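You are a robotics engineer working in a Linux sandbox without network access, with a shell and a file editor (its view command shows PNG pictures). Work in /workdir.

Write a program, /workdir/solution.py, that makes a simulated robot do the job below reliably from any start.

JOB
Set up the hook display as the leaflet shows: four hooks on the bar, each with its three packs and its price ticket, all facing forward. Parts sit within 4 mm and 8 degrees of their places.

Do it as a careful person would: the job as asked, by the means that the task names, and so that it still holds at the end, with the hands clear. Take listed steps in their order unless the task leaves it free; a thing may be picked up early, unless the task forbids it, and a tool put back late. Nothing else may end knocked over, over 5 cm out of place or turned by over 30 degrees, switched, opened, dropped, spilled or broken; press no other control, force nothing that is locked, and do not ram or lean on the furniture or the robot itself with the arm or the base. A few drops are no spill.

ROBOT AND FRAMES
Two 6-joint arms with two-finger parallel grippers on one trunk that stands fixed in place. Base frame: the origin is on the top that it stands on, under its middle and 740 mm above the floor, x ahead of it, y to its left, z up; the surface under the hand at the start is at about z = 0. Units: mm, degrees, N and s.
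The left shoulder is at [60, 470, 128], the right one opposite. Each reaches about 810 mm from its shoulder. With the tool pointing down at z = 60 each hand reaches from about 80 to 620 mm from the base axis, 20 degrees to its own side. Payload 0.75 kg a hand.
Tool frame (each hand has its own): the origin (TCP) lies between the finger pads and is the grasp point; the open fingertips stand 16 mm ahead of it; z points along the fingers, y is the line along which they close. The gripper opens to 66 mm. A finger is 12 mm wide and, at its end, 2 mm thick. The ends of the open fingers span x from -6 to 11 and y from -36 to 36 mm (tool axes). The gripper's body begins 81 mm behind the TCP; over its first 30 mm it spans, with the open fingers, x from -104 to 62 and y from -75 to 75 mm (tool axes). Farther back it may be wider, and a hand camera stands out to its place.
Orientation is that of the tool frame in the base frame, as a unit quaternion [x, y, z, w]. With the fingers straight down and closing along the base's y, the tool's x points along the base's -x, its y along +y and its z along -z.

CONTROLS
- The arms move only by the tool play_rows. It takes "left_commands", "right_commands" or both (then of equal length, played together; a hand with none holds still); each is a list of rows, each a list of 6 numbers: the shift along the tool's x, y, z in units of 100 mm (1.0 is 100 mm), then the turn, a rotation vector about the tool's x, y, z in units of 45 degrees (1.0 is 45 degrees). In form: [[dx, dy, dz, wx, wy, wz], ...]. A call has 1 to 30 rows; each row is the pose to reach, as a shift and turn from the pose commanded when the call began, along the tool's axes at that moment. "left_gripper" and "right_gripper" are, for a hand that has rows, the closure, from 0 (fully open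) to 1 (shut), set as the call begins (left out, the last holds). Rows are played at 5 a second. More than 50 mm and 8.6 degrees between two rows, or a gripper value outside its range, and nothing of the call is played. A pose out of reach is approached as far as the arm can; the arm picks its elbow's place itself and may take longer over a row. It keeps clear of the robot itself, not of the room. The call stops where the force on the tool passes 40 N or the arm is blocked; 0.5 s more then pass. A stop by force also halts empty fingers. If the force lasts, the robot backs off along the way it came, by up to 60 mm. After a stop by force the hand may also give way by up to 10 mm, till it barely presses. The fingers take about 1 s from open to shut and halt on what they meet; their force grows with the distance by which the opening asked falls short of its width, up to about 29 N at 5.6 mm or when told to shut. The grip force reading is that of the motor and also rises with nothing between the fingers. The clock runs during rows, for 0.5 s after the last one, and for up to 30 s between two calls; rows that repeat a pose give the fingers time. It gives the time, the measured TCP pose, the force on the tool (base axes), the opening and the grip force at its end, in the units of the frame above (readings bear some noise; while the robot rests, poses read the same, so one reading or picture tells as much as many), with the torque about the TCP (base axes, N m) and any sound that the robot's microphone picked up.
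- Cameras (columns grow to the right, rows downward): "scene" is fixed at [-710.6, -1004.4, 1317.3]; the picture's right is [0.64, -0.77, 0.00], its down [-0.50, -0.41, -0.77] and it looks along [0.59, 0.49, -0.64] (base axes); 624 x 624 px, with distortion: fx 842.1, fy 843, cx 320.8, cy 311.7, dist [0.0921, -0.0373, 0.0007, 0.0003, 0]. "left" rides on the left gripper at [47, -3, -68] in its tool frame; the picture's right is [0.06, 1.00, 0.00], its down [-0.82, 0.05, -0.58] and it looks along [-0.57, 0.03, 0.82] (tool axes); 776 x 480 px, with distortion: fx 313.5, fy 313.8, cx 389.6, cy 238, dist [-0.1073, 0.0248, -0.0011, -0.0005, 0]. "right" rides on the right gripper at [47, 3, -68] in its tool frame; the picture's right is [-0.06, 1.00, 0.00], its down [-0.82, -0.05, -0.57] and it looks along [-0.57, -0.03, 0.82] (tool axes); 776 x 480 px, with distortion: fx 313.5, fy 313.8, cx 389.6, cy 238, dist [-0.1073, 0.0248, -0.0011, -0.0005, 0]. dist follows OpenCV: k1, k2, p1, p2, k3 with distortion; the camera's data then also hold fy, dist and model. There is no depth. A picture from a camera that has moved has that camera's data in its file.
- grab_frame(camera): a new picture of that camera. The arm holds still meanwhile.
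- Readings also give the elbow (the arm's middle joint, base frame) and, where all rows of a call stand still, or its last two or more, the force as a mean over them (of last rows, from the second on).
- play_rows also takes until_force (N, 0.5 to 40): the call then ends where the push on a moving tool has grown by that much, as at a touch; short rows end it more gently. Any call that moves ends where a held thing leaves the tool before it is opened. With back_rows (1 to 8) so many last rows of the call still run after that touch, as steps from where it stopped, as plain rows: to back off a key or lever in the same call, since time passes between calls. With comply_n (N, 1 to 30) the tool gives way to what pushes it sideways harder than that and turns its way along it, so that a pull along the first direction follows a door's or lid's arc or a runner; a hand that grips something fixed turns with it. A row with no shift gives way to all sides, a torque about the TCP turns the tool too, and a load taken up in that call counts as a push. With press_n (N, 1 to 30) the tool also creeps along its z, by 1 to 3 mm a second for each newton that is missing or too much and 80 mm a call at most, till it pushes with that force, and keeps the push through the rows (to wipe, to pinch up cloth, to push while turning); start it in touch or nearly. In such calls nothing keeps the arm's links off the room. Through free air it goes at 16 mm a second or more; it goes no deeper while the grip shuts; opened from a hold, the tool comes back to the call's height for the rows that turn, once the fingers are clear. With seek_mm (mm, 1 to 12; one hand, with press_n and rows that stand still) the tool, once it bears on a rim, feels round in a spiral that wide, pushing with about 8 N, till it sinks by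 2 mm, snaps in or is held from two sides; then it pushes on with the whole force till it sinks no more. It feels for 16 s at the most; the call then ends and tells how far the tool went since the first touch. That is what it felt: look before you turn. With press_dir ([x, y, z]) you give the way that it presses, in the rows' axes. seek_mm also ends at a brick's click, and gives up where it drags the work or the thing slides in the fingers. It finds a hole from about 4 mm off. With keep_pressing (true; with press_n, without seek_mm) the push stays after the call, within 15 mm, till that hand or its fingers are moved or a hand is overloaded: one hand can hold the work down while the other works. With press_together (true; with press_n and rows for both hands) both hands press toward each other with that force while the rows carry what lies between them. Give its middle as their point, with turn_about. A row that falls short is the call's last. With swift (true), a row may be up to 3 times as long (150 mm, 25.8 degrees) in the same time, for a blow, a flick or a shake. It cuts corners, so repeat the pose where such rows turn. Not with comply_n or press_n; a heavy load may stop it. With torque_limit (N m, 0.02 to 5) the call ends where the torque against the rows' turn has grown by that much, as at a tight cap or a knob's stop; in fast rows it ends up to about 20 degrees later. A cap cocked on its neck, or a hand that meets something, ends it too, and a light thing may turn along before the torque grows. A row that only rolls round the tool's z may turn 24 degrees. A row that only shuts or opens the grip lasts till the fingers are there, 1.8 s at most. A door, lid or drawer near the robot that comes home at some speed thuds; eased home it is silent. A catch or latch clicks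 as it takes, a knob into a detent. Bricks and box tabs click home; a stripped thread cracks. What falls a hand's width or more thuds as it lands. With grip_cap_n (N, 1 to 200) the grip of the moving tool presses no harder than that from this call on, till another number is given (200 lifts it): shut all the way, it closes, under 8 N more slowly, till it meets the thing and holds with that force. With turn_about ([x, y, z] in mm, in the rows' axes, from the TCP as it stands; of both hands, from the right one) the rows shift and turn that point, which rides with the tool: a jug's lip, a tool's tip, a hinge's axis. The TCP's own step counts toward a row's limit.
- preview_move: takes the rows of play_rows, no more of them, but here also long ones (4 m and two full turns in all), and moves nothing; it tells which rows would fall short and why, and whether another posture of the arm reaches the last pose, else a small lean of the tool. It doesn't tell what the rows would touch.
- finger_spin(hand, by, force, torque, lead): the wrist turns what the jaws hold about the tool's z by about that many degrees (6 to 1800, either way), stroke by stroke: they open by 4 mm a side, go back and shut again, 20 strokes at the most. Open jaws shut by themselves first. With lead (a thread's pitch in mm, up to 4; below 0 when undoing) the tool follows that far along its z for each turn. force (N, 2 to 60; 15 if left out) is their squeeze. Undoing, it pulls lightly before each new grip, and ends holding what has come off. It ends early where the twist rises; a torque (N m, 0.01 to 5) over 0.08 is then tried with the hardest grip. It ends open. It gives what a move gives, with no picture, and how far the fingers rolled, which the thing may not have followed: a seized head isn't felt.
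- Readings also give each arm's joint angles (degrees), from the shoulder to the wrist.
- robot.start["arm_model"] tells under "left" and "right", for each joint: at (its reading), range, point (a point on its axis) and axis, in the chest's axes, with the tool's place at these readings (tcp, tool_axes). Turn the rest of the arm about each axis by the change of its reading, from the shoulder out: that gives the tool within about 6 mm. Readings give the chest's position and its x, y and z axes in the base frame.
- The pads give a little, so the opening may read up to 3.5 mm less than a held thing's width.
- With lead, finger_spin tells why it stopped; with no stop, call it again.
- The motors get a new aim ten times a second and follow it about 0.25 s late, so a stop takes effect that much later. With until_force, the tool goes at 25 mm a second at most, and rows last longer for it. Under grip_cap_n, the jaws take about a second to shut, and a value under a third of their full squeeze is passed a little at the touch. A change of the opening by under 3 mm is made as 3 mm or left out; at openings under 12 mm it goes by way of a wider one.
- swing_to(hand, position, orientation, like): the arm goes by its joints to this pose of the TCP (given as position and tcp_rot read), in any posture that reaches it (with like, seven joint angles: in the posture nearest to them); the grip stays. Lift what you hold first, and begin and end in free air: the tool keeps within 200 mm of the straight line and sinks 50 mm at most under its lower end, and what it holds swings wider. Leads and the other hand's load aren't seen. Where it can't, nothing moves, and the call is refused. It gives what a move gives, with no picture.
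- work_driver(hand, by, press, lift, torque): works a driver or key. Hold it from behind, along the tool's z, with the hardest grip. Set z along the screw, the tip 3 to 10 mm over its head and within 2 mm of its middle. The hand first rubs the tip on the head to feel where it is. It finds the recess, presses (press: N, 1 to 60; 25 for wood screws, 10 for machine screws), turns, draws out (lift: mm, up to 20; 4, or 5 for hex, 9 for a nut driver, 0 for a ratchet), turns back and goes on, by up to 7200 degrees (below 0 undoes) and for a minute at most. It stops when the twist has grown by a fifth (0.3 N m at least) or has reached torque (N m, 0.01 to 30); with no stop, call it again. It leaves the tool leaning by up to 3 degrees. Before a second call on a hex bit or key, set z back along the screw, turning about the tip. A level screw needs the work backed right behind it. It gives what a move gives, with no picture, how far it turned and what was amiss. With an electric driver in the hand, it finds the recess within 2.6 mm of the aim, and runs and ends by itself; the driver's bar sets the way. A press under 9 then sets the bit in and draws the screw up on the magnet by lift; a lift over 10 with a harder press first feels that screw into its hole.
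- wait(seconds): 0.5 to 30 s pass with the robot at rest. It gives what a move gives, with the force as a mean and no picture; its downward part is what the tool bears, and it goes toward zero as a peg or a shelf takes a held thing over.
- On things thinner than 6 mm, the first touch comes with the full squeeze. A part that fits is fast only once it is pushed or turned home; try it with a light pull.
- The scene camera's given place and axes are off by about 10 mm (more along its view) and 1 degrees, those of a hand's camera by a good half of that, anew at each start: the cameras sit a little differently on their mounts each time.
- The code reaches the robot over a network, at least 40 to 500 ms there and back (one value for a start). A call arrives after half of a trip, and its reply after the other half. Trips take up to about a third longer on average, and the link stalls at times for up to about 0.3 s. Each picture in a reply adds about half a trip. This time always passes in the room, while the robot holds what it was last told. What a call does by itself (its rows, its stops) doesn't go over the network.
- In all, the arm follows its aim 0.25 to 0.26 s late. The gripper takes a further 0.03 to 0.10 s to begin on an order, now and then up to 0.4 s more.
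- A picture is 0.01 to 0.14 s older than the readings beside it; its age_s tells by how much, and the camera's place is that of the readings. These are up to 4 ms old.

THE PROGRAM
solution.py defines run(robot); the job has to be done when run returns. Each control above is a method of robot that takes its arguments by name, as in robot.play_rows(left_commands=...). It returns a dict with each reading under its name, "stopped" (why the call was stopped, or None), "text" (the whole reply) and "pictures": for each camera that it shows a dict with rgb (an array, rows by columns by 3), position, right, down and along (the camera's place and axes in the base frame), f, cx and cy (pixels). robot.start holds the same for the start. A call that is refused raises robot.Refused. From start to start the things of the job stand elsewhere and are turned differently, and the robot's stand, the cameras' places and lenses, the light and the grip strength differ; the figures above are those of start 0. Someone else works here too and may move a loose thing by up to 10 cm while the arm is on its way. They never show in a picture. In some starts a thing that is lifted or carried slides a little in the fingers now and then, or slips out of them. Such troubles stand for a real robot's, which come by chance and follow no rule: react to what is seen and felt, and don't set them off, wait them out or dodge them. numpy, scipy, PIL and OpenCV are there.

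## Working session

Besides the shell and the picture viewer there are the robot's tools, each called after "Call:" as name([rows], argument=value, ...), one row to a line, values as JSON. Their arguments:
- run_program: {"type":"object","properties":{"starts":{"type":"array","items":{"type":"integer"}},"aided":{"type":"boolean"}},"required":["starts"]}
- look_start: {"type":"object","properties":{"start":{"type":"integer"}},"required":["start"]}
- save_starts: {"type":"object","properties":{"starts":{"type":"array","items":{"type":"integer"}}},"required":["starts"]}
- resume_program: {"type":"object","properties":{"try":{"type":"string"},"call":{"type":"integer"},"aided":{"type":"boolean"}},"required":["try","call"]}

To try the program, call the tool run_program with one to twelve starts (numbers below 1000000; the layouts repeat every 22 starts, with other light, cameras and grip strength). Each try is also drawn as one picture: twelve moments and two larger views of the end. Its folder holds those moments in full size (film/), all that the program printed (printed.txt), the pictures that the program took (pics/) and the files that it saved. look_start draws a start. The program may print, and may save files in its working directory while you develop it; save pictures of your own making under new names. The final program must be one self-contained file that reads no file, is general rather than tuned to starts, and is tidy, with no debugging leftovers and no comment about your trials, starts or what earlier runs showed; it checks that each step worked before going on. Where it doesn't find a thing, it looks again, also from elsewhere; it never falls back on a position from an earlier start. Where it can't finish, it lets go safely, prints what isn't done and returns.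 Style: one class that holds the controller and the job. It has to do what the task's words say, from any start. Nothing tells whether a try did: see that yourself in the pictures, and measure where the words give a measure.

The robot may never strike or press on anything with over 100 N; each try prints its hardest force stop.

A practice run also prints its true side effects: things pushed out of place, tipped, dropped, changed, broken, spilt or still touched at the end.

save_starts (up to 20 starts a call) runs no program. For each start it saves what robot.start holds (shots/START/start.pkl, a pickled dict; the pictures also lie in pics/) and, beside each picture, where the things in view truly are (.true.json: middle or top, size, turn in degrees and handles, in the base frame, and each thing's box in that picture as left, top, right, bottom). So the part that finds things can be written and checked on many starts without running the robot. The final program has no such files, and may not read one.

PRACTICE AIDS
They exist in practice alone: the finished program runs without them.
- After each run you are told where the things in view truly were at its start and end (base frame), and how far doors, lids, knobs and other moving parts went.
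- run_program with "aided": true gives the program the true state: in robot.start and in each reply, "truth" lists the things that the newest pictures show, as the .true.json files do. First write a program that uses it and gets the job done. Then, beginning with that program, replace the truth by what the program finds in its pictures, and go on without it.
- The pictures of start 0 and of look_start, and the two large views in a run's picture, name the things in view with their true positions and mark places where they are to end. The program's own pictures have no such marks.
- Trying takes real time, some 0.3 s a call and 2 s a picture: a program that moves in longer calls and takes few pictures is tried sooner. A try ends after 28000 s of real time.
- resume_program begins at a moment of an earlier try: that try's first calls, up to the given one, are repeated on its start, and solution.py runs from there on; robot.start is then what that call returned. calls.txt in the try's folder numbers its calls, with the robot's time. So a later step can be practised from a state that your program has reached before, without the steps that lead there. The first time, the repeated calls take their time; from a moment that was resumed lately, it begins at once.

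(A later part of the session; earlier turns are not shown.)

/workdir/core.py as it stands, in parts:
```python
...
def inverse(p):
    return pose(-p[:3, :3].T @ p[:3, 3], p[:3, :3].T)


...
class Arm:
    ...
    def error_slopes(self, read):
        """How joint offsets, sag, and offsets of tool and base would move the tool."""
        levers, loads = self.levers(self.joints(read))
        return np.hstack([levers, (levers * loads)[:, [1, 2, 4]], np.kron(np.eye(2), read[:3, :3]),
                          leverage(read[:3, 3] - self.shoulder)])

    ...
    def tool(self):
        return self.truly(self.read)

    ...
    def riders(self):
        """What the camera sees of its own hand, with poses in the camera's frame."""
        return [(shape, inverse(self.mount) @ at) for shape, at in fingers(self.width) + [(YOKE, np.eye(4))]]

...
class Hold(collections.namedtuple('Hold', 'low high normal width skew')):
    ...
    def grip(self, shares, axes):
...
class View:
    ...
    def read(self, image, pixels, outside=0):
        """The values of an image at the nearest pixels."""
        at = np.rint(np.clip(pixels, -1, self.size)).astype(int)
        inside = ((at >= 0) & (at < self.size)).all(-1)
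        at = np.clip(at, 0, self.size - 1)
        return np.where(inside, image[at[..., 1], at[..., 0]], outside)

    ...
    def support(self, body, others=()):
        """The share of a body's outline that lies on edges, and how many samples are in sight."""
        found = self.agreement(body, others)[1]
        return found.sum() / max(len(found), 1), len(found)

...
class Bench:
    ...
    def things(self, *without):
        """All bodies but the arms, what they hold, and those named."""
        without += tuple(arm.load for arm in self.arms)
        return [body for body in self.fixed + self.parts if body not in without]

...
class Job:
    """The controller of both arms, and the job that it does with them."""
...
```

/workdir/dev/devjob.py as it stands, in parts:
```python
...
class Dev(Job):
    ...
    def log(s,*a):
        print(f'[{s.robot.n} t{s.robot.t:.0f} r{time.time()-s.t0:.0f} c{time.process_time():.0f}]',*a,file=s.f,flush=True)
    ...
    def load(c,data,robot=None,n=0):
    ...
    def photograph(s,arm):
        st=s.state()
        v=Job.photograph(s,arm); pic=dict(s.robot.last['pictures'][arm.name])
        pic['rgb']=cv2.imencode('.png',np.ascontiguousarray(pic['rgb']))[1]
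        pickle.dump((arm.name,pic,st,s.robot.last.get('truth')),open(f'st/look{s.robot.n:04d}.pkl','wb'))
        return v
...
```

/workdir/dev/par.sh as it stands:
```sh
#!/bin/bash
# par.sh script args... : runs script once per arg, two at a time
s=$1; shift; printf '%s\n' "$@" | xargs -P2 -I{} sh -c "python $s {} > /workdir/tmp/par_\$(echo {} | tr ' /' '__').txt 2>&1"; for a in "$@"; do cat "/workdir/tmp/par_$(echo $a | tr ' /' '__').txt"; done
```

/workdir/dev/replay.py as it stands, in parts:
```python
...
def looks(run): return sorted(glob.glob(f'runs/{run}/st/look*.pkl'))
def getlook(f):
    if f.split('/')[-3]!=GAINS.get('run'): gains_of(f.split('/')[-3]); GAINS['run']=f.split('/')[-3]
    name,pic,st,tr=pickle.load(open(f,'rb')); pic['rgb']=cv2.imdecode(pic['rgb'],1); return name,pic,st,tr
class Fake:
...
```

View /workdir/tmp/m.png

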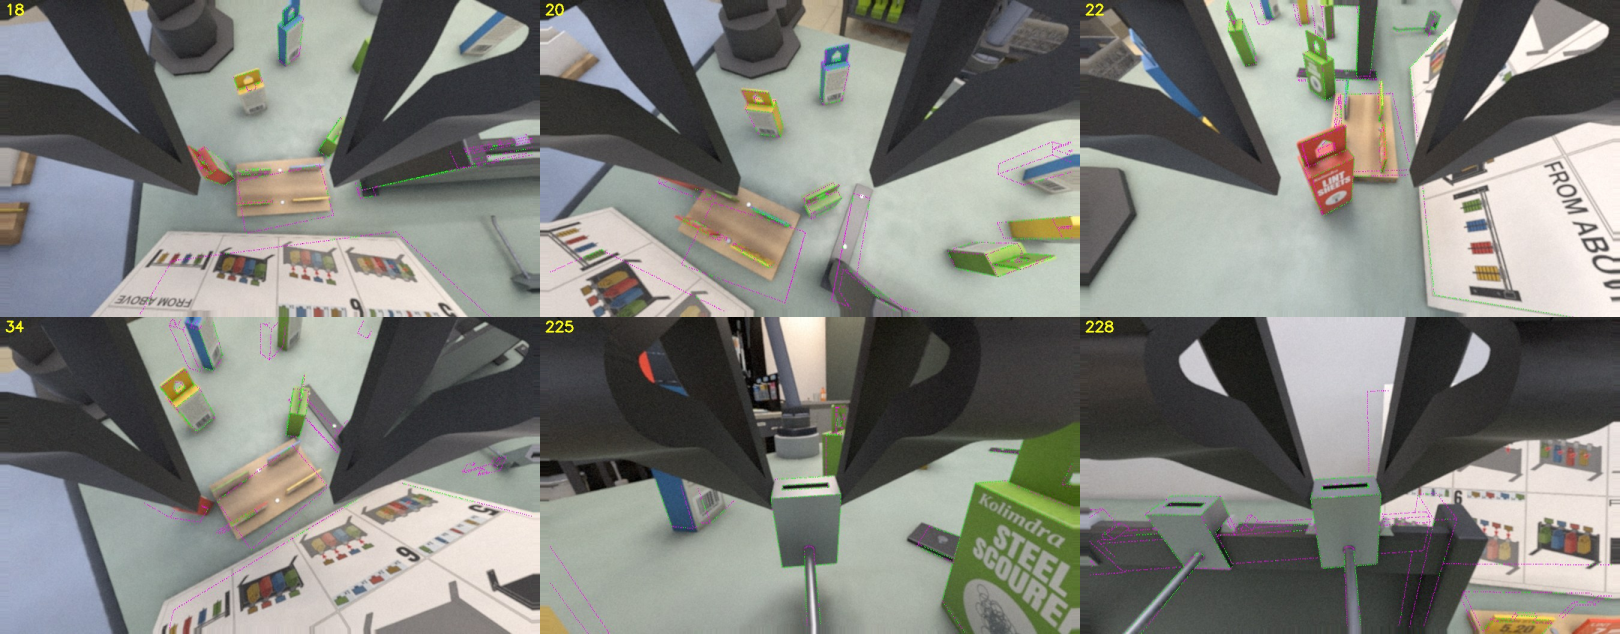

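```bash
cd /workdir && cat > dev/locstat.py <<'E'
from devjob import *
from replay import *
import re
run=sys.argv[1]; L=dict((int(a),(int(b),c)) for a,b,c in re.findall(r'^\[(\d+) [^\n]*look \w+ \S+ loc=(\d) (\[[^\]]*\])?',open(f'runs/{run}/log.txt').read(),re.M))
rows=[]
for f in looks(run)[:230]:
    n=int(f[-8:-4])
    if n not in L: continue
    big=L[n][1] and np.abs(np.array(L[n][1][1:-1].split(),float)[:3]).max()>7
    if L[n][0] and not big and n>30: continue
    name,pic,st,tr=getlook(f); s=Dev.load(st); B=s.bench
    arm=s.arms[name=='right']; s.robot=Fake(); s.robot.pic=pic; v=Job.photograph(s,arm); v.pose=arm.tool@arm.mount
    if arm.load: v.riders.append((arm.load.shape, inverse(arm.grip.tool @ arm.mount)))
    bodies=B.things()
    for o in B.arms: bodies+=o.bodies()[-2:] if o is arm else o.bodies()
    marks=[B.stand]+[B.fixtures[k] for k in ('rail','rack') if B.leeway[k][:2].max()<2]
    c=sum(v.support(m,bodies)[1] for m in marks); sl=arm.error_slopes(arm.read)
    sp=np.hypot(1.5*np.sqrt(np.diag(sl@arm.errors.doubt@sl.T)),[1.5]*3+[.3]*3)[:3].max()
    if c>=70 and (not L[n][0] or sp>10): rows.append(f'{n}{name[0]}{"+" if L[n][0] else "X"}{c}/{sp:.0f}'+('h' if arm.load else ''))
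print(run[9:],' '.join(rows))
E
dev/par.sh dev/locstat.py $(ls runs | grep ^038)
```

```text
112 15r+738/22
113 17r+188/21 395rX84/2h
115 15r+208/21 25l+267/11 231rX84/2h 419rX78/2h 702rX97/2h
116 18r+203/22 21r+368/10
118 15r+449/21
119 12l+326/10 17r+349/21
120 19r+489/21
122 18r+260/23 20rX194/6 24rX479/5 26rX277/6 28rX385/5 30rX231/5 34rX89/4 36rX461/4 40rX499/4 42rX336/4 44rX129/5 50rX330/4 52rX279/4 185rX295/5 190rX287/5 195rX282/4 209rX116/3h 214rX105/3 228rX443/3h 233rX479/3h 242rX276/4h 251rX247/4h 260rX245/4h
123 22r+212/22 449rX208/2h
125 12l+377/10 17r+85/21 19r+390/10
127 17r+76/21 19r+399/12 154lX109/2
128 15r+93/21
```

```bash
cd /workdir; ls; wc -l src/*.py; cat src/f_job.py
```

```text
__pycache__
core.py
crop.py
dev
old
pics
runs
shots
solution.py
src
src_v1
src_v2
src_v3
src_v4
src_v5
src_v6
start0
tmp
   279 src/a_geometry.py
   182 src/b_arm.py
   382 src/b_things.py
   394 src/c_vision.py
   433 src/d_bench.py
   240 src/e_plan.py
   827 src/f_job.py
  2737 total


# ------------------------------------------------------------------------------------------ job

class Setback(Exception):
    """A step did not work out; the job goes on from what is seen then."""


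class Job:
    """The controller of both arms, and the job that it does with them."""

    def __init__(self, robot):
        self.robot = robot
        self.dice = np.random.default_rng(0)
        self.arms = [Arm(name, robot.start) for name in ('left', 'right')]
        self.bench = None
        self.knocks = 0  # moves that were stopped by force

    def other(self, arm):
        return self.arms[arm is self.arms[0]]

    # ---------------------------------------------------------------------------------- motion

    def play(self, arm, poses, **options):
        """Commands some poses, one a row."""
        for k in range(0, len(poses), 20):
            batch = poses[k:k + 20]
            rows = [[*p[:3, 3] / 100, *turn_of(p) / 45] for p in inverse(arm.aim) @ batch]
            try:
                reply = self.robot.play_rows(**{arm.name + '_commands': rows}, **options)
            except self.robot.Refused as refusal:
                raise Setback(f'a move of the {arm.name} arm was refused') from refusal
            arm.aim, stop = batch[-1], reply['stopped']
            self.note(reply)
            if stop or 'out of reach' in reply['text']:
                for each in self.arms if stop else [arm]:
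                    each.lose_aim()
                self.knocks += bool(stop) and 'left the tool' not in stop
                self.check_load(arm)
                raise Setback(f'the {arm.name} arm {"was stopped" if stop else "fell short"}')
        self.check_load(arm)

    def note(self, reply):
        for arm in self.arms:
            arm.note(reply)
            if arm.load:
                arm.load.pose = arm.tool @ inverse(arm.grip.tool)

    def check_load(self, arm):
        """Notices when the load has slipped out of the fingers, or nearly so."""
        part = arm.load
        if part and arm.width < arm.grip.least:
            self.note(self.robot.wait(seconds=1.5))
            if arm.width > 0.6:
                arm.grip = arm.grip.slid(arm.width)
                self.look(arm)
                raise Setback(f'a {part.kind} slid in the {arm.name} hand')
            arm.load = None
            self.bench.forget(part)
            self.set_fingers(arm, arm.grip.opening)
            raise Setback(f'a {part.kind} slipped out of the {arm.name} hand')

    def follow(self, arm, path, touching=False):
        """Leads the joints through some angles, making up for their sag and friction."""
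        ways, turned, poses = np.zeros(6), arm.angles, [arm.aim]
        for joints in path:
            ways = np.where(abs(joints - turned) > 0.08, np.sign(joints - turned), ways)
            turned = np.where((joints - turned) * ways > 0, joints, turned)
            last, goal = poses[-1], arm.command(joints, ways)
            step = difference(goal, last)
            count = int(max(np.linalg.norm(step[:3]) / 48, np.linalg.norm(step[3:]) / 8.4)) + 1
            poses += [between(last, goal, (k + 1) / count) for k in range(count)]
        self.play(arm, poses[1:])
        if np.linalg.norm(difference(arm.frames(path[-1])[5], arm.read)) > 25:
            arm.lose_aim()
            raise Setback(f'the {arm.name} arm is not where it was sent')
        if not touching:
            arm.learn_lag(ways)

    @staticmethod
    def eased(rows):
        """Shares of a move that takes so many rows at full speed, begun and ended gently."""
        steps = np.r_[0.4, np.ones(int(rows)), 0.4]
        return np.cumsum(steps) / steps.sum()

    def swing(self, arm, waypoints):
        """Goes from one set of joint angles to the next; at half the pace once it has knocked into something."""
        path, a, pace = [], arm.angles, np.array([42, 7.8]) / (2 if self.knocks else 1)
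        for b in waypoints:
            tools = [arm.frames(a + (b - a) * share)[5] for share in np.linspace(0, 1, 6)]
            steps = np.array([difference(p, q) for p, q in zip(tools, tools[1:])]).reshape(-1, 2, 3)
            path += [a + (b - a) * share for share in self.eased(5 * (np.linalg.norm(steps, axis=2) / pace).max())]
            a = b
        self.follow(arm, path)

    def go(self, arm, goal):
        """Goes to some joint angles by a clear route."""
        room = Room(self.bench.obstacles() + self.other(arm).bodies())
        waypoints = None if goal is None else route(arm, arm.angles, goal, room, self.dice)
        if waypoints is None:
            raise Setback(f'the {arm.name} arm finds no clear route')
        arm.away = True
        self.swing(arm, waypoints)
        arm.away = goal is not arm.parked

    def travel(self, arm, goal):
        """The same, with the other arm out of the way unless that holds something."""
        other = self.other(arm)
        if other.away and not other.load:
            self.go(other, other.parked)
        self.go(arm, goal)

    def glide(self, arm, tools, pace=14, touching=False):
        """Moves the tool along straight lines, by so many mm a row."""
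        path, a = [], arm.read
        for b in map(arm.reading_for, tools):
            rows = np.linalg.norm(difference(b, a) * [1, 1, 1, 3, 3, 3]) / pace
            path += [arm.joints(between(a, b, share)) for share in self.eased(rows)]
            a = b
        self.follow(arm, path, touching)

    def settle(self, arm, tool, within, point=(0, 0, 0)):
        """Brings a point of the tool to within some mm of its place, along each base axis. Every joint
        that is moved stops a little off its aim, so only those that matter are. Returns the miss."""
        weights = np.r_[np.ones(3) / within, np.ones(3) * 0.5]
        for attempt in range(12):
            miss = difference(tool, arm.tool, point)
            if np.linalg.norm(miss * weights) < 0.9 + attempt / 10 or attempt == (11 if np.linalg.norm(miss) < 5 else 3):
                break
            levers = leverage(arm.read[:3, :3] @ point) @ arm.levers(arm.angles)[0] * weights[:, None]
            choices = []
            for used in list(itertools.product((0, 1), repeat=6))[1:]:
                step = np.linalg.solve((levers * used).T @ (levers * used) + np.eye(6) * 0.02,
                                       (levers * used).T @ (miss * weights))
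                choices.append((np.sum((levers @ step - miss * weights) ** 2) + np.sum((0.12 * levers * used) ** 2)
                                + 9 * np.sum((abs(step) < 0.09) * used), step))
            self.follow(arm, [arm.angles + min(choices, key=lambda choice: choice[0])[1]])
        return difference(tool, arm.tool, point)[:3]

    def set_fingers(self, arm, width, squeeze=200):
        self.play(arm, [arm.aim], grip_cap_n=squeeze, **{arm.name + '_gripper': 1 - width / 66})

    # --------------------------------------------------------------------------------- looking

    def photograph(self, arm):
        view = View(self.robot.grab_frame(camera=arm.name)['pictures'][arm.name], arm.gains)
        arm.read, arm.view = view.pose @ inverse(arm.stated_mount), view
        view.riders = arm.riders()
        return view

    def look(self, arm):
        """Takes a picture and learns what it can from it."""
        view = self.photograph(arm)
        if arm.load:
            self.bench.find_in_hand(view, arm)
            view.riders.append((arm.load.shape, inverse(arm.grip.tool @ arm.mount)))
        view.pose = arm.tool @ arm.mount
        self.bench.study(view, arm)
        if arm.load:
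            arm.load.pose = arm.tool @ inverse(arm.grip.tool)
        return view

    def find_camera(self, arm):
        """Measures the camera's place on the hand from how it sees the fingers. Returns whether that worked."""
        view, tips = self.photograph(arm), [Body(*finger) for finger in fingers(arm.width)]
        view.riders = []
        for attempt in range(30):
            view.pose = shifted(arm.stated_mount, self.dice.normal(size=3) * min(3 * attempt, 9))
            view.loosen([8, 8, 8, 0.4, 0.4, 0.4], arm.stated_mount)
            if [hunt(view, view, tips) for _ in range(2)][-1] > 0.95:
                arm.mount = view.pose
                return True
        return False

    def get_ready(self):
        """Measures each camera's place with the fingers held before the wall, then finds the stand."""
        for arm in self.arms:
            self.swing(arm, [arm.parked])
            for tilt in (65, 75, 55):
                self.swing(arm, [arm.joints(pose((390, arm.side * 330, 340), pointing(0, tilt)))])
                if self.find_camera(arm):
                    break
            self.swing(arm, [arm.parked])
        for (x, y, heading), arm in itertools.product(((190, 210, -40), (160, 90, -15), (250, 330, -65)), self.arms):
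            self.swing(arm, [arm.joints(pose((x, arm.side * y, 330), pointing(arm.side * heading, 8)))])
            view = self.photograph(arm)
            view.pose = arm.tool @ arm.mount
            origin = Bench.find_stand(view, arm.tool[:3, 3])
            if origin is not None:
                self.bench, arm.away = Bench(origin, self.arms, self.dice), True
                self.bench.study(view, arm)
                return True
            self.swing(arm, [arm.parked])
        return False

    def outlooks(self, arm, points, heading=180, tilts=(-25, 30), ranges=(230, 420)):
        """Some poses of the tool, within reach, in which its camera is aimed at these points."""
        tools = []
        for target in self.dice.choice(points, 600):
            axes = pointing(self.dice.uniform(-heading, heading), self.dice.uniform(*tilts))
            ray = axes @ unit(np.array([self.dice.uniform(-0.7, -0.1), self.dice.uniform(-0.3, 0.3), 1]))
            tool = pose(target - ray * self.dice.uniform(*ranges) - axes @ arm.mount[:3, 3], axes)
            if HEADROOM + 25 < tool[2, 3] < 400 and len(tools) < 50 and arm.slack(arm.joints(tool)) > 4:
                tools.append(tool)
        return tools

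    def vantage(self, choices, points, then=None):
        """Of some tool poses for each arm, the arm and the joint angles that give the best view of
        some points, for the least travel to there and on to where the arm is to go then."""
        holders = [body for arm in self.arms if arm.load for body in arm.bodies()]
        bodies, options = self.bench.things() + holders, []
        for arm, tools in choices.items():
            view = copy.copy(arm.view)
            view.riders = arm.riders()
            for tool in tools:
                view.pose, joints = tool @ arm.mount, arm.joints(tool)
                effort = travel_length(arm.angles, joints) + 700 * self.other(arm).away
                if then is not None:
                    effort += 3 * travel_length(joints, then)
                options.append((self.bench.coverage(view, points, bodies).mean() / (1500 + effort), arm, tool))
        room, holder = Room(self.bench.obstacles()), Room(holders)
        for gain, arm, tool in sorted(options, key=lambda option: -option[0]):
            joints = arm.reach(tool)
            if gain > 0 and joints is not None:
                placed = arm.laden(joints)
                if height(placed) == HEADROOM and room.clear(placed, 18) and holder.clear(placed, 60):
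                    return arm, joints
        return None, None

    def survey(self):
        """Looks about till every part is found and has been seen well, or looking brings no more."""
        bench = self.bench
        for count in range(36):
            unsure, missing = [part for part in bench.parts if part.unsure], bench.missing()
            points = [bench.cells] + [part.surroundings() for part in unsure]
            if count % 3 == 2 and any(kind.name == 'ticket' for kind in missing):
                points += [apply(at, Z * 35) for at in bench.sockets()] * 6
            weights, points = bench.unseen * bool(missing), np.vstack(points)
            if not unsure and weights.sum() < 2:
                break
            weights = np.r_[weights, [4] * (len(points) - len(weights))]
            points = self.dice.choice(points, 300, p=weights / weights.sum())
            unread = next((part for part in unsure if part.trusted), None)
            choices = {arm: [tool for tool in self.outlooks(arm, points) if not unread or unread.shows_face(tool @ arm.mount)]
                       for arm in self.arms}
            arm, joints = self.vantage(choices, points)
            if arm is None:
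                break
            self.travel(arm, joints)
            view = self.look(arm)
            for part in unsure:
                telling = not part.trusted or part.shows_face(view.pose)
                part.looks += bench.coverage(view, part.middle[None], [])[0] * telling + 0.15
            bench.unseen *= 0.95

    # -------------------------------------------------------------------------------- planning

    def source(self, part, bodies=None):
        bodies = self.bench.obstacles(part) if bodies is None else bodies
        for arm in self.arms:
            if arm.load is part:
                return Station(part.shape, [part.pose], bodies + arm.bodies()[1:])
        return Station(part.shape, way_up(part, bodies), bodies + self.bench.beyond(part), allowance=part.allowance)

    def target(self, slot, part):
        return Station(part.shape, slot.way(), self.bench.obstacles(part), slot, slot.failures)

    def pickups(self, part, bodies=None):
        """The ways to get hold of a part, as the beginnings of moves."""
        for arm in self.arms:
            if arm.load is part:
                return [Move(0, arm, part, arm.grip, ())]
        source = self.source(part, bodies)
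        return [Move(grip.cost + 0.6 * self.other(arm).away + part.failures + part.misgiving(grip), arm, part, grip,
                     (source,)) for arm in self.arms for grip in part.kind.grips + part.grips if source.way]

    def awkwardness(self, part, bodies):
        """What it costs to get hold of a part among some bodies."""
        move = cheapest(self.pickups(part, bodies), 5)
        return move.cost - part.failures if move else np.inf

    def examine(self, part):
        """Searches for further grips if the usual ones leave little room at a part. If none leaves
        enough, less has to do."""
        lasting = self.bench.lasting(part)
        for bodies, bearable in ((lasting, 3.5), (self.bench.obstacles(part), 9)):
            source = self.source(part, bodies)
            if source.way and part.searches < 6 and self.awkwardness(part, bodies) > bearable + 3 * bool(part.grips):
< truncated lines 317-536 >
... outside is None:
            raise Setback(f'the hand no longer fits at a {part.kind}')
        if grip.skew > 10 and not source.rooms[0].clear([(part.shape, source.way[0] @ grip.tool @ inverse(grip.other))], 0):
            return grip, way_up(part, source.bodies, (outside - part.pose @ grip.tool)[:3, 3]) or source.way, outside
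        return grip, source.way, outside

    def take(self, arm, part, grip):
        """Looks at a part from afar and from near, grips it and lifts it."""
        grip, way, outside = self.approach(arm, part, grip, part.pose @ grip.tool)
        near, giver, slot = arm.reach(outside), self.other(arm), part.slot
        tools = [shifted(outside, Z * up - outside[:3, 2] * back) for back in (20, 50, 80, 110, 140) for up in (0, 40)]
        tools += [arm.frames(near - [0, back, 0, 0, 0, 0])[5] for back in (10, 16)]
        tools += self.outlooks(arm, part.surroundings(), tilts=(-25, 60 if giver.load else 30))
        if abs(arm.width - 66) > 3:
            self.set_fingers(arm, 66)
        _, joints = self.vantage({arm: tools}, part.surroundings(), near)
        if joints is not None:
            self.travel(arm, joints)
            self.look(arm)
        for _ in range(3):
            grip, way, outside = self.approach(arm, part, grip, outside)
            if abs(arm.width - grip.opening) > 3:
                self.set_fingers(arm, grip.opening)
            self.travel(arm, arm.reach(outside))
            before, part.nearest = part.pose, np.inf
            view = self.look(arm)
            grip, way, outside = self.approach(arm, part, grip, outside)
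            if part.seen == view.number and np.linalg.norm(difference(part.pose, before)) < 7:
                break
        else:
            if not giver.load:
                self.bench.forget(part)
            raise Setback(f'a {part.kind} does not show clearly')
        self.grasp(arm, part, grip, outside)
        if giver.load:
            self.let_go(giver, Station(part.shape, way, self.bench.obstacles() + arm.bodies()[1:]))
        else:
            self.lift(arm, way, slot)
        self.look(arm)

    def lift(self, arm, way, slot):
        """Draws the load free along its way up. One that does not come along is left where it was."""
        part, tools = arm.load, [shifted(arm.tool, (at - way[-1])[:3, 3]) for at in way[::-1]]
        try:
            self.glide(arm, tools[1:])
            if np.linalg.norm(difference(tools[-1], arm.tool)) > 15:
                raise Setback(f'a {part.kind} is held fast')
        except Setback:
            if arm.load:
                self.glide(arm, tools[:1], touching=True)
                self.let_go(arm, Station(part.shape, way[-1:], self.bench.obstacles(), slot))
                part.moves += 1
            raise

    def grasp(self, arm, part, grip, outside):
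        """Goes in from a pose outside and closes the fingers on a part. Fingertips that are to be
        near the table are set down on it."""
        tool = part.pose @ grip.tool
        above = shifted(tool, Z * max(3 - lowest(hand(tool, grip.opening)), 0))
        self.glide(arm, [outside, above] if np.linalg.norm(difference(outside, arm.tool)) > 4 else [above])
        if np.linalg.norm(self.settle(arm, above, 1.6)) < 5:
            if above[2, 3] > tool[2, 3]:
                self.glide(arm, [between(above, tool, 1.8)], 3, True)
            self.set_fingers(arm, 0, part.kind.squeeze(grip))
        if not grip.least < arm.width < grip.width + 2.5:
            self.set_fingers(arm, grip.opening)
            self.glide(arm, [outside])
            part.question()
            self.look(arm)
            raise Setback(f'the fingers missed a {part.kind}')
        arm.load, arm.grip = part, grip.closed(inverse(arm.tool) @ tool, arm.width)
        if part.slot:
            part.slot.part, part.slot = None, None

    def let_go(self, arm, station):
        """Opens the fingers and draws the hand back."""
        part, grip = arm.load, copy.copy(arm.grip)
        outside, tool = station.way_in(arm, grip), station.way[-1] @ grip.tool
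        arm.load = None
        part.leave(station.slot)
        self.set_fingers(arm, grip.opening, part.kind.squeeze(grip))
        self.glide(arm, [shifted(arm.tool, -28 * tool[:3, 2] if outside is None else (outside - tool)[:3, 3])])

    def keep_watch(self, arm):
        """Brings the other hand to where its camera faces this one's load."""
        watcher, part = self.other(arm), arm.load
        self.set_fingers(watcher, 66)
        points = apply(part.pose, part.kind.skin[part.kind.normals[:, 0] < -0.9][::6] * 1.3 - X * 2)
        tools = [tool for _ in range(5) for tool in self.outlooks(watcher, points, 50, (20, 80), (190, 340))
                 if part.shows_face(tool @ watcher.mount, 0.6)]
        joints = self.vantage({watcher: tools}, points)[1]
        if joints is not None:
            self.go(watcher, joints)

    def find_load(self, arm):
        """Whether the pictures show just how the load is held. For a ticket, that takes the other hand's camera."""
        part, watcher, view = arm.load, self.other(arm), self.look(arm)
        for attempt in range(4 if part.kind.name == 'ticket' else 0):
            if attempt or not watcher.away:
                self.keep_watch(arm)
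            view = self.look(watcher)
            if part.seen == view.number:
                break
        return part.seen == view.number

    def reassess(self, arm, station):
        """Looks at the load and at where it is to go. Returns that station as it is then known."""
        part, slot = arm.load, station.slot
        if slot is None:
            self.look(arm)
        elif not self.find_load(arm):
            arm.grip = arm.grip.slid(arm.width)
            raise Setback(f'the {part.kind} does not show in the hand')
        station = Station(part.shape, slot.way() if slot else station.way, self.bench.obstacles(), slot)
        free = self.bench.is_open(slot) if slot else station.rooms[0].clear([(part.shape, station.way[0])], 10)
        if not free or station.way_in(arm, arm.grip) is None:
            raise Setback(f'the {part.kind} cannot be put down as it is held')
        return station

    def put(self, arm, station):
        """Brings the load to a slot, a spot or the other hand, lets go of it there and looks at it."""
        part, slot, taking = arm.load, station.slot, station.taking
        self.travel(arm, arm.reach(station.way[0] @ arm.grip.tool))
        for _ in range(4):
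            station = self.reassess(arm, station)
            miss = np.linalg.norm(difference(station.way[0], part.pose, part.shape.middle))
            if miss < 6:
                break
            if miss < 15:
                self.carry(arm, station.way[:1])
            else:
                self.travel(arm, arm.reach(station.way[0] @ arm.grip.tool))
        if taking:
            self.take(taking.arm, part, taking.grip)
            return
        if slot:
            self.mount(arm, slot)
        else:
            self.set_down(arm, station.way[-1])
        self.let_go(arm, station)
        self.look(arm)

    def carry(self, arm, way, within=None):
        """Moves the load through some poses of its own. Returns by how much it misses the last."""
        if np.linalg.norm(difference(way[0], arm.load.pose)[3:]) > 25:
            raise Setback(f'the {arm.load.kind} has turned in the hand')
        self.glide(arm, [at @ arm.grip.tool for at in way], 10)
        return self.align(arm, way[-1], within)

    def align(self, arm, at, within=None):
        """By how much the load misses a pose, after it was brought to within some mm of it."""
        tool, point = at @ arm.grip.tool, apply(inverse(arm.grip.tool), arm.load.kind.point)
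        return difference(tool, arm.tool, point)[:3] if within is None else self.settle(arm, tool, within, point)

    def lower(self, arm, at, rise):
        """Moves the load slowly to some mm above a pose. Returns how much higher it stays."""
        self.glide(arm, [at @ pose(Z * rise) @ arm.grip.tool], 3, True)
        return -self.align(arm, at @ pose(Z * rise))[2]

    def set_down(self, arm, at):
        """Sets the load on the table."""
        self.carry(arm, [shifted(at, Z * 6)], 2.5)
        self.lower(arm, shifted(at, Z * -1.5), 0)
        arm.load.pose = pose(arm.load.pose[:3, 3] * [1, 1, 0] + at[:3, 3] * Z, at[:3, :3])

    def mount(self, arm, slot):
        """Fits the load into a slot, or else backs out along the way it came."""
        part = arm.load
        try:
            {'hook': self.seat, 'pack': self.thread, 'ticket': self.insert}[part.kind.name](arm, slot)
        except Setback:
            if arm.load:
                way = slot.way()
                far = np.linalg.norm(np.array(way + [part.pose])[:, :3, 3] - way[-1][:3, 3], axis=1)
                back = way[max(np.sum(far > far[-1]) - 1, 0)::-1]
                self.carry(arm, [pose(at[:3, 3], part.pose[:3, :3]) for at in back], 3)
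            raise

    def seat(self, arm, slot):
        """Lowers a hook into its notch on the bar."""
        way = slot.way()
        for _ in range(4):
            self.carry(arm, way[1:2], 2)
            self.look(arm)
            self.align(arm, way[1], (1, 0.8, 3))
            if self.lower(arm, way[2], 8) < 4:
                self.fine_tune(arm, slot)
                self.look(arm)
                if arm.load.pose[2, 3] < way[2][2, 3] + 2.5:
                    return
        raise Setback('a hook does not go onto the bar')

    def thread(self, arm, slot):
        """Slides a pack along the prong to its place."""
        way = slot.way()
        self.align(arm, way[0], (4, 1.5, 1.5))
        for stage in (way[1:3], way[3:4]):
            if np.linalg.norm(self.carry(arm, stage)) > 6:
                raise Setback('a pack does not go onto the prong')
        self.look(arm)
        self.fine_tune(arm, slot)

    def fine_tune(self, arm, slot):
        """Brings a hook to the very middle of its notch, or a pack to its very place along the prong."""
        end = slot.way()[-1]
        if slot.kind is HOOKS:
            self.carry(arm, [shifted(end, Z * 3)], (3, 0.5, 3))
            self.lower(arm, end, -1.5)
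        else:
            self.carry(arm, [end], (0.5, 1.8, 1.5))

    def insert(self, arm, slot):
        """Sticks a ticket into its hook. It taps about till the stem sinks in, while the other hand watches."""
        target = self.target(slot, arm.load)
        for tap in range(24):
            self.carry(arm, slot.way()[1:2])
            if tap % 3 == 0:
                self.reassess(arm, target)
            end = slot.way()[-1] @ pose(self.dice.normal(size=3) * (1, 1.3, 0) * min(tap / 12, 0.9))
            if np.linalg.norm(self.carry(arm, [end @ pose(Z * 16)], (0.8, 0.8, 2))) > 5:
                break
            if all(self.lower(arm, end, rise) < stuck for rise, stuck in ((9, 2), (5, 3), (-1, 6))):
                if self.find_load(arm) and np.linalg.norm(self.align(arm, slot.way()[-1])) < 5:
                    return
        raise Setback('a ticket does not go into its hook')

    def correct(self, slot):
        """Takes hold of a part that sits too far off its place, and sets it right. Packs on the
        same prong give way to the fingers. A ticket is drawn out, to be stuck in anew."""
        part = slot.part
        slot.adjustments += 1
        if part.kind.name == 'ticket':
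            if move := cheapest(self.pickups(part)):
                self.take(move.arm, part, move.grip)
            return
        mates = [other for other in self.bench.parts if other.placed and other.kind is part.kind and slot.hook]
        station = Station(part.shape, [part.pose], self.bench.obstacles(part, *mates), slot)
        move = cheapest([Move(grip.cost + travel_length(arm.angles, arm.joints(part.pose @ grip.tool)) / 100,
                              arm, part, grip, (station,)) for arm in self.arms for grip in part.kind.firm])
        if move:
            arm, outside = move.arm, station.way_in(move.arm, move.grip)
            self.set_fingers(arm, move.grip.opening)
            self.travel(arm, arm.reach(outside))
            part.nearest = np.inf
            self.look(arm)
            if slot.filled and slot.astray(self.bench.covered(slot)):
                self.grasp(arm, part, move.grip, outside)
                try:
                    self.carry(arm, [shifted(part.pose, Z * 3)])
                    self.look(arm)
                    self.fine_tune(arm, slot)
                finally:
                    if arm.load:
                        self.let_go(arm, station)
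                self.look(arm)

    # ------------------------------------------------------------------------------------ work

    def advance(self):
        """Makes one move toward the finished display. False once there is none left to make."""
        bench = self.bench
        if not any(arm.load for arm in self.arms):
            self.survey()
            for slot in bench.astray():
                self.correct(slot)
                return True
        slots = self.due()
        if not slots:
            return False
        move = self.next_move(slots)
        if move is None:
            for slot in slots:
                slot.failures += 2
            bench.unseen[:] = 1
            return True
        station = move.stations[0]
        try:
            if not move.arm.load:
                self.take(move.arm, move.part, move.grip)
            if station.way_in(move.arm, copy.copy(move.arm.grip)) is not None:
                self.put(move.arm, station)
        except Setback:
            (station.slot if move.arm.load and station.slot else move.part).failures += 1
            move.part.snags.append(move.grip)
            raise
        return True

    def work(self):
        for _ in range(120):
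            try:
                if self.knocks > 3 or not self.advance():
                    break
            except Setback as setback:
                print(f'Setback: {setback}.')

    def finish(self):
        """Puts down what is still held, gets the hands clear and tells how things stand."""
        for arm in sorted(self.arms, key=lambda arm: not arm.load) * 3:
            try:
                if arm.load and (move := self.relay(arm.load)):
                    self.put(arm, move.stations[0])
                if arm.away:
                    self.go(arm, arm.parked)
            except Setback as setback:
                print(f'Setback: {setback}.')
        undone = [slot.name for slot in self.bench.slots if not slot.done]
        print('Not done: ' + ', '.join(undone) + '.' if undone else 'The display is set up.')

    def run(self):
        if not self.get_ready():
            print('Not done: the stand is nowhere to be seen.')
            return
        self.work()
        self.bench.doubt_all()
        self.work()
        self.finish()


def run(robot):
    Job(robot).run()
```

```bash
cd /workdir; sed -n 312,540p src/f_job.py
```

```text
        passing = avoid is None and any(slot.kind is part.kind for slot in self.due())
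        bodies = bench.obstacles(part) + [bench.display] * (not passing)
        room, spots = Room(bodies), []
        cells = bench.cells[(bench.cells[:, 0] > 70) & (bench.cells[:, 0] < bench.origin[0] - 60)
                            & (abs(bench.cells[:, 1]) < 600)]
        if avoid is not None:
            cells = cells[np.linalg.norm((cells - avoid)[:, :2], axis=1) > 190]
        odds = 1 + 4 * (abs(cells[:, 1]) < 150)
        for space in (48, 32, 20):
            for cell in self.dice.choice(cells, 900, p=odds / odds.sum()):
                at = pose(rotation=turn(Z * self.dice.uniform(-180, 180) * self.dice.choice([0.2, 1]))) @ rest
                at = shifted(at, (cell - apply(at, part.shape.middle)) * [1, 1, 0])
                if len(spots) < 120 and room.clear([(part.shape, shifted(at, Z * 50))], space) and \
                        all(body is None for _, body in room.gaps([(part.shape, at)], 0.65 * space)):
                    hindering = gap(part.shape, at, DISPLAY, bench.display.pose, 48) < 48
                    if passing or not hindering:
                        spots.append(Station(part.shape, [shifted(at, Z * 40), at], bodies, None,
                                             (48 - space) / 14 + hindering))
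            if len(spots) > 80:
                break
        return spots

    def goals(self, part, most):
        """Some arms and grips, as moves, with which a part could be fitted once its turn has come."""
        bench, goals = self.bench, []
        slots = [slot for slot in bench.slots if slot.kind is part.kind and not slot.filled]
        for slot, arm in itertools.product(slots if part.kind is HOOKS else slots[:1], self.arms):
            target = Station(part.shape, slot.way(), bench.lasting(part))
            goals += itertools.islice(feasible([Move(grip.cost, arm, part, grip, (target,)) for grip in part.kind.firm]), most)
        return goals

    def relays(self, part, avoid=None):
        """Yields moves that put a part down elsewhere, the best first, each with whether the part
        could be taken to a slot from there."""
        goals, pickups = self.goals(part, 6), self.pickups(part)
        for rest in (*part.kind.rests[:4], grounded(part.shape, part.pose[:3, :3])):
            suited = [move for move in pickups if lowest([(HAND, rest @ move.grip.tool)]) > 8]
            by_arm = [feasible([move for move in suited if move.arm is arm]) for arm in self.arms]
            spots, tried = None, set()
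            while len(tried) < 16 and (firsts := [move for moves in by_arm for move in itertools.islice(moves, 10)]):
                spots, moves = self.spots(part, rest, avoid) if spots is None else spots, []
                for spot in spots:
                    onward = min((goal.cost + spot.strain(goal.arm, goal.grip) for goal in goals), default=np.inf)
                    far = np.linalg.norm((spot.way[-1] - part.pose)[:2, 3]) / 700
                    aside = np.linalg.norm((spot.way[-1][:3, 3] - self.bench.middle)[:2]) / 150
                    moves += [move._replace(cost=move.cost + spot.cost + far + min(onward, 8 + aside), stations=(spot,))
                              for move in firsts if spot not in tried]
                for move in feasible(moves, 400, tried):
                    tried.add(move.stations[0])
                    yield move, any(feasible([goal._replace(stations=move.stations) for goal in goals]))
            if tried:
                return

    def relay(self, part, avoid=None, makeshift=True):
        """The best of those moves from which the part can go on; else, as a makeshift, the best."""
        first = None
        for move, leads_on in self.relays(part, avoid):
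            if leads_on:
                return move
            first = first or move
        return first if makeshift else None

    def clear_away(self, part):
        """A move that takes a part on toward its slot, or else just away from the display."""
        return self.relay(part, makeshift=False) or self.relay(part, self.bench.origin)

    def meeting(self, giving, taking):
        """A move that begins as one does and leads to a place in the air where another can take over."""
        def rate(at):
            place = Station(shape, [at], [])
            return sum(place.strain(move.arm, move.grip) + (at[2] @ move.grip.tool[:, 2] + 1) ** 2
                       for move in (giving, taking))

        shape, bodies = giving.part.shape, self.bench.obstacles(giving.part)
        poses = [pose(self.bench.middle + self.dice.uniform((-50, -60, 190), (20, 60, 280)), axes)
                 for axes in Rotation.random(1500, rng=self.dice).as_matrix()]
        for at in sorted(poses, key=rate)[:12]:
            cost = rate(at)
            for one, other in itertools.permutations((giving, taking)):
                links = [Body(*link) for link in other.arm.links(at @ other.grip.tool, other.grip.width)]
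                cost += Station(shape, [at], bodies + links).access(one.arm, one.grip)[0]
            if cost < 2.5:
                return giving._replace(cost=giving.cost + cost, stations=(Station(shape, [at], bodies, taking=taking),))
        return None

    def handover(self, part):
        """A move that passes a part to the other hand, which can then fit it, or else pass it back."""
        def returns():
            for arm, grip in itertools.product(self.arms, part.kind.firm):
                goal = next((goal for goal in goals if goal.arm is not arm and grip.suits(goal.grip)), None)
                if goal:
                    yield Move(grip.cost + goal.cost, arm, part, grip, ())

        pickups, goals = self.pickups(part), sorted(self.goals(part, 60), key=lambda move: move.cost)
        givings = [move for arm in self.arms
                   for move in itertools.islice(feasible([move for move in pickups if move.arm is arm]), 60)]
        for takings in (goals, returns()) if givings else ():
            pairs = sorted(((giving, taking) for taking in takings for giving in givings if giving.arm is not taking.arm),
                           key=lambda pair: pair[0].cost + 1.5 * pair[1].cost)
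            for pair in itertools.islice((pair for pair in pairs[:6000] if pair[0].grip.suits(pair[1].grip)), 20):
                if move := self.meeting(*pair):
                    return move
        return None

    def clear_middle(self, part):
        """A move that makes room for a part where both hands can reach it."""
        def distance(other):
            return np.linalg.norm((other.middle - self.bench.middle)[:2])

        others = [p for p in self.bench.loose() if p is not part and p.slot is None and p.moves < 4 and distance(p) < 150]
        if any(feasible(self.pickups(part))):
            return next(filter(None, (self.relay(p, self.bench.middle) for p in sorted(others, key=distance))), None)
        return None

    def unblock(self, part, margin=np.inf):
        """A move that clears away a neighbour which keeps the hand from a part, or from those grips on it
        that come within a margin of the best."""
        def choices(*gone):
            moves = feasible(self.pickups(part, self.bench.obstacles(part, *gone)))
            return sum(move.cost < best + margin for move in itertools.islice(moves, 6))

        best = self.awkwardness(part, self.bench.lasting(part)) + part.failures
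        neighbours = sorted((p for p in self.bench.loose() if p is not part and p.kind.name != 'ticket' and p.moves < 4),
                            key=lambda p: np.linalg.norm(p.middle - part.middle))[:4]
        now = choices()
        if choices(*neighbours) > now:
            for count in (1, 2, 3, 4):
                for gone in itertools.combinations(neighbours, count):
                    if choices(*gone) > now:
                        move = next(filter(None, (self.relay(p, part.middle) for p in gone)), None)
                        if move:
                            return move
        return None

    def in_the_way(self, part):
        """Whether a loose part would hinder the display, or be hard to reach once that is full."""
        bench = self.bench
        if part.kind.name == 'ticket' or part.failures > 5:
            return False
        distance = gap(part.shape, part.pose, DISPLAY, bench.display.pose, 150)
        if distance < 42:
            return True
        if not part.reachable and (distance < 150 or part.middle[0] > bench.origin[0]):
            part.reachable = not part.grips and self.awkwardness(part, bench.fixed + bench.bounds + [bench.display]) < 3.5
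            return not part.reachable and not any(slot.filled for slot in bench.steps[1])
        return False

    def due(self):
        """The empty slots of the leaflet's first unfinished step."""
        for step in self.bench.steps:
            slots = [slot for slot in step if slot.failures < 6 and self.bench.is_open(slot)]
            if slots:
                return slots
        return []

    def next_move(self, slots):
        """What hinders is cleared away first; then the parts that are due go to their slots."""
        held = [arm.load for arm in self.arms if arm.load]
        loose = [part for part in self.bench.loose() if part.moves < 7 and not held]
        hindering = sorted(filter(self.in_the_way, loose), key=lambda part: (part.failures, -part.middle[2]))
        wanted = sorted((part for part in held or loose if any(slot.kind is part.kind for slot in slots)),
                        key=lambda part: part.failures + part.moves)
        deliver = functools.partial(self.delivery, slots=slots)
        deliver_well = functools.partial(deliver, bearable=4.5)
        pass_on = functools.partial(self.relay, makeshift=False)
        direct = ((deliver_well, [wanted]), (pass_on, [part for part in wanted if part.kind.name != 'ticket']),
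                  (self.handover, [part for part in wanted if len(part.snags) < 4 or not held]), (deliver, [wanted]))
        for planner, parts in (*direct, (self.relay, held)) if held else (
                (self.examine, hindering), (deliver_well, [hindering] * (len(hindering) == 1)),
                (functools.partial(self.unblock, margin=1), [part for part in hindering if part.grips]),
                (self.clear_away, hindering), (self.unblock, hindering), *direct,
                (self.examine, wanted), (self.unblock, wanted),
                (self.relay, [part for part in wanted if not part.moves or part.pose[2, 2] < 0.9]),
                (self.clear_middle, wanted), (self.relay, wanted)):
            move = next(filter(None, map(planner, parts)), None)
            if move:
                return move
        return None

    # -------------------------------------------------------------------------------- handling

    def approach(self, arm, part, grip, tool):
        """The grip, the part's way up and the hand's way in, for the part as it was last seen. A grip
        that was searched for is refined from how the tool is turned. A part that has no room to turn
        square in the fingers leaves the way the hand came."""
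        if part not in self.bench.parts:
            raise Setback(f'a {part.kind} is not where it was')
        source = self.source(part)
        if source.way is None:
            raise Setback(f'a {part.kind} is caught')
        if grip.hold:
            grip = grip.hold.grip(grip.shares, (inverse(part.pose) @ tool)[:3, :3])
            for step in (1, 1, 2, 1):
                if source.rate(arm, grip) + 0.1 * grip.skew < 8:
                    grip = source.polish(arm, grip, step, self.dice)[1]
        outside = source.way_in(arm, grip)
        if outside is None:
            raise Setback(f'the hand no longer fits at a {part.kind}')
        if grip.skew > 10 and not source.rooms[0].clear([(part.shape, source.way[0] @ grip.tool @ inverse(grip.other))], 0):
            return grip, way_up(part, source.bodies, (outside - part.pose @ grip.tool)[:3, 3]) or source.way, outside
        return grip, source.way, outside

    def take(self, arm, part, grip):
        """Looks at a part from afar and from near, grips it and lifts it."""
        grip, way, outside = self.approach(arm, part, grip, part.pose @ grip.tool)
        near, giver, slot = arm.reach(outside), self.other(arm), part.slot
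        tools = [shifted(outside, Z * up - outside[:3, 2] * back) for back in (20, 50, 80, 110, 140) for up in (0, 40)]
        tools += [arm.frames(near - [0, back, 0, 0, 0, 0])[5] for back in (10, 16)]
        tools += self.outlooks(arm, part.surroundings(), tilts=(-25, 60 if giver.load else 30))
        if abs(arm.width - 66) > 3:
            self.set_fingers(arm, 66)
        _, joints = self.vantage({arm: tools}, part.surroundings(), near)
        if joints is not None:
            self.travel(arm, joints)
            self.look(arm)
        for _ in range(3):
            grip, way, outside = self.approach(arm, part, grip, outside)
            if abs(arm.width - grip.opening) > 3:
                self.set_fingers(arm, grip.opening)
            self.travel(arm, arm.reach(outside))
            before, part.nearest = part.pose, np.inf
            view = self.look(arm)
            grip, way, outside = self.approach(arm, part, grip, outside)
            if part.seen == view.number and np.linalg.norm(difference(part.pose, before)) < 7:
                break
        else:
            if not giver.load:
                self.bench.forget(part)
            raise Setback(f'a {part.kind} does not show clearly')
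```

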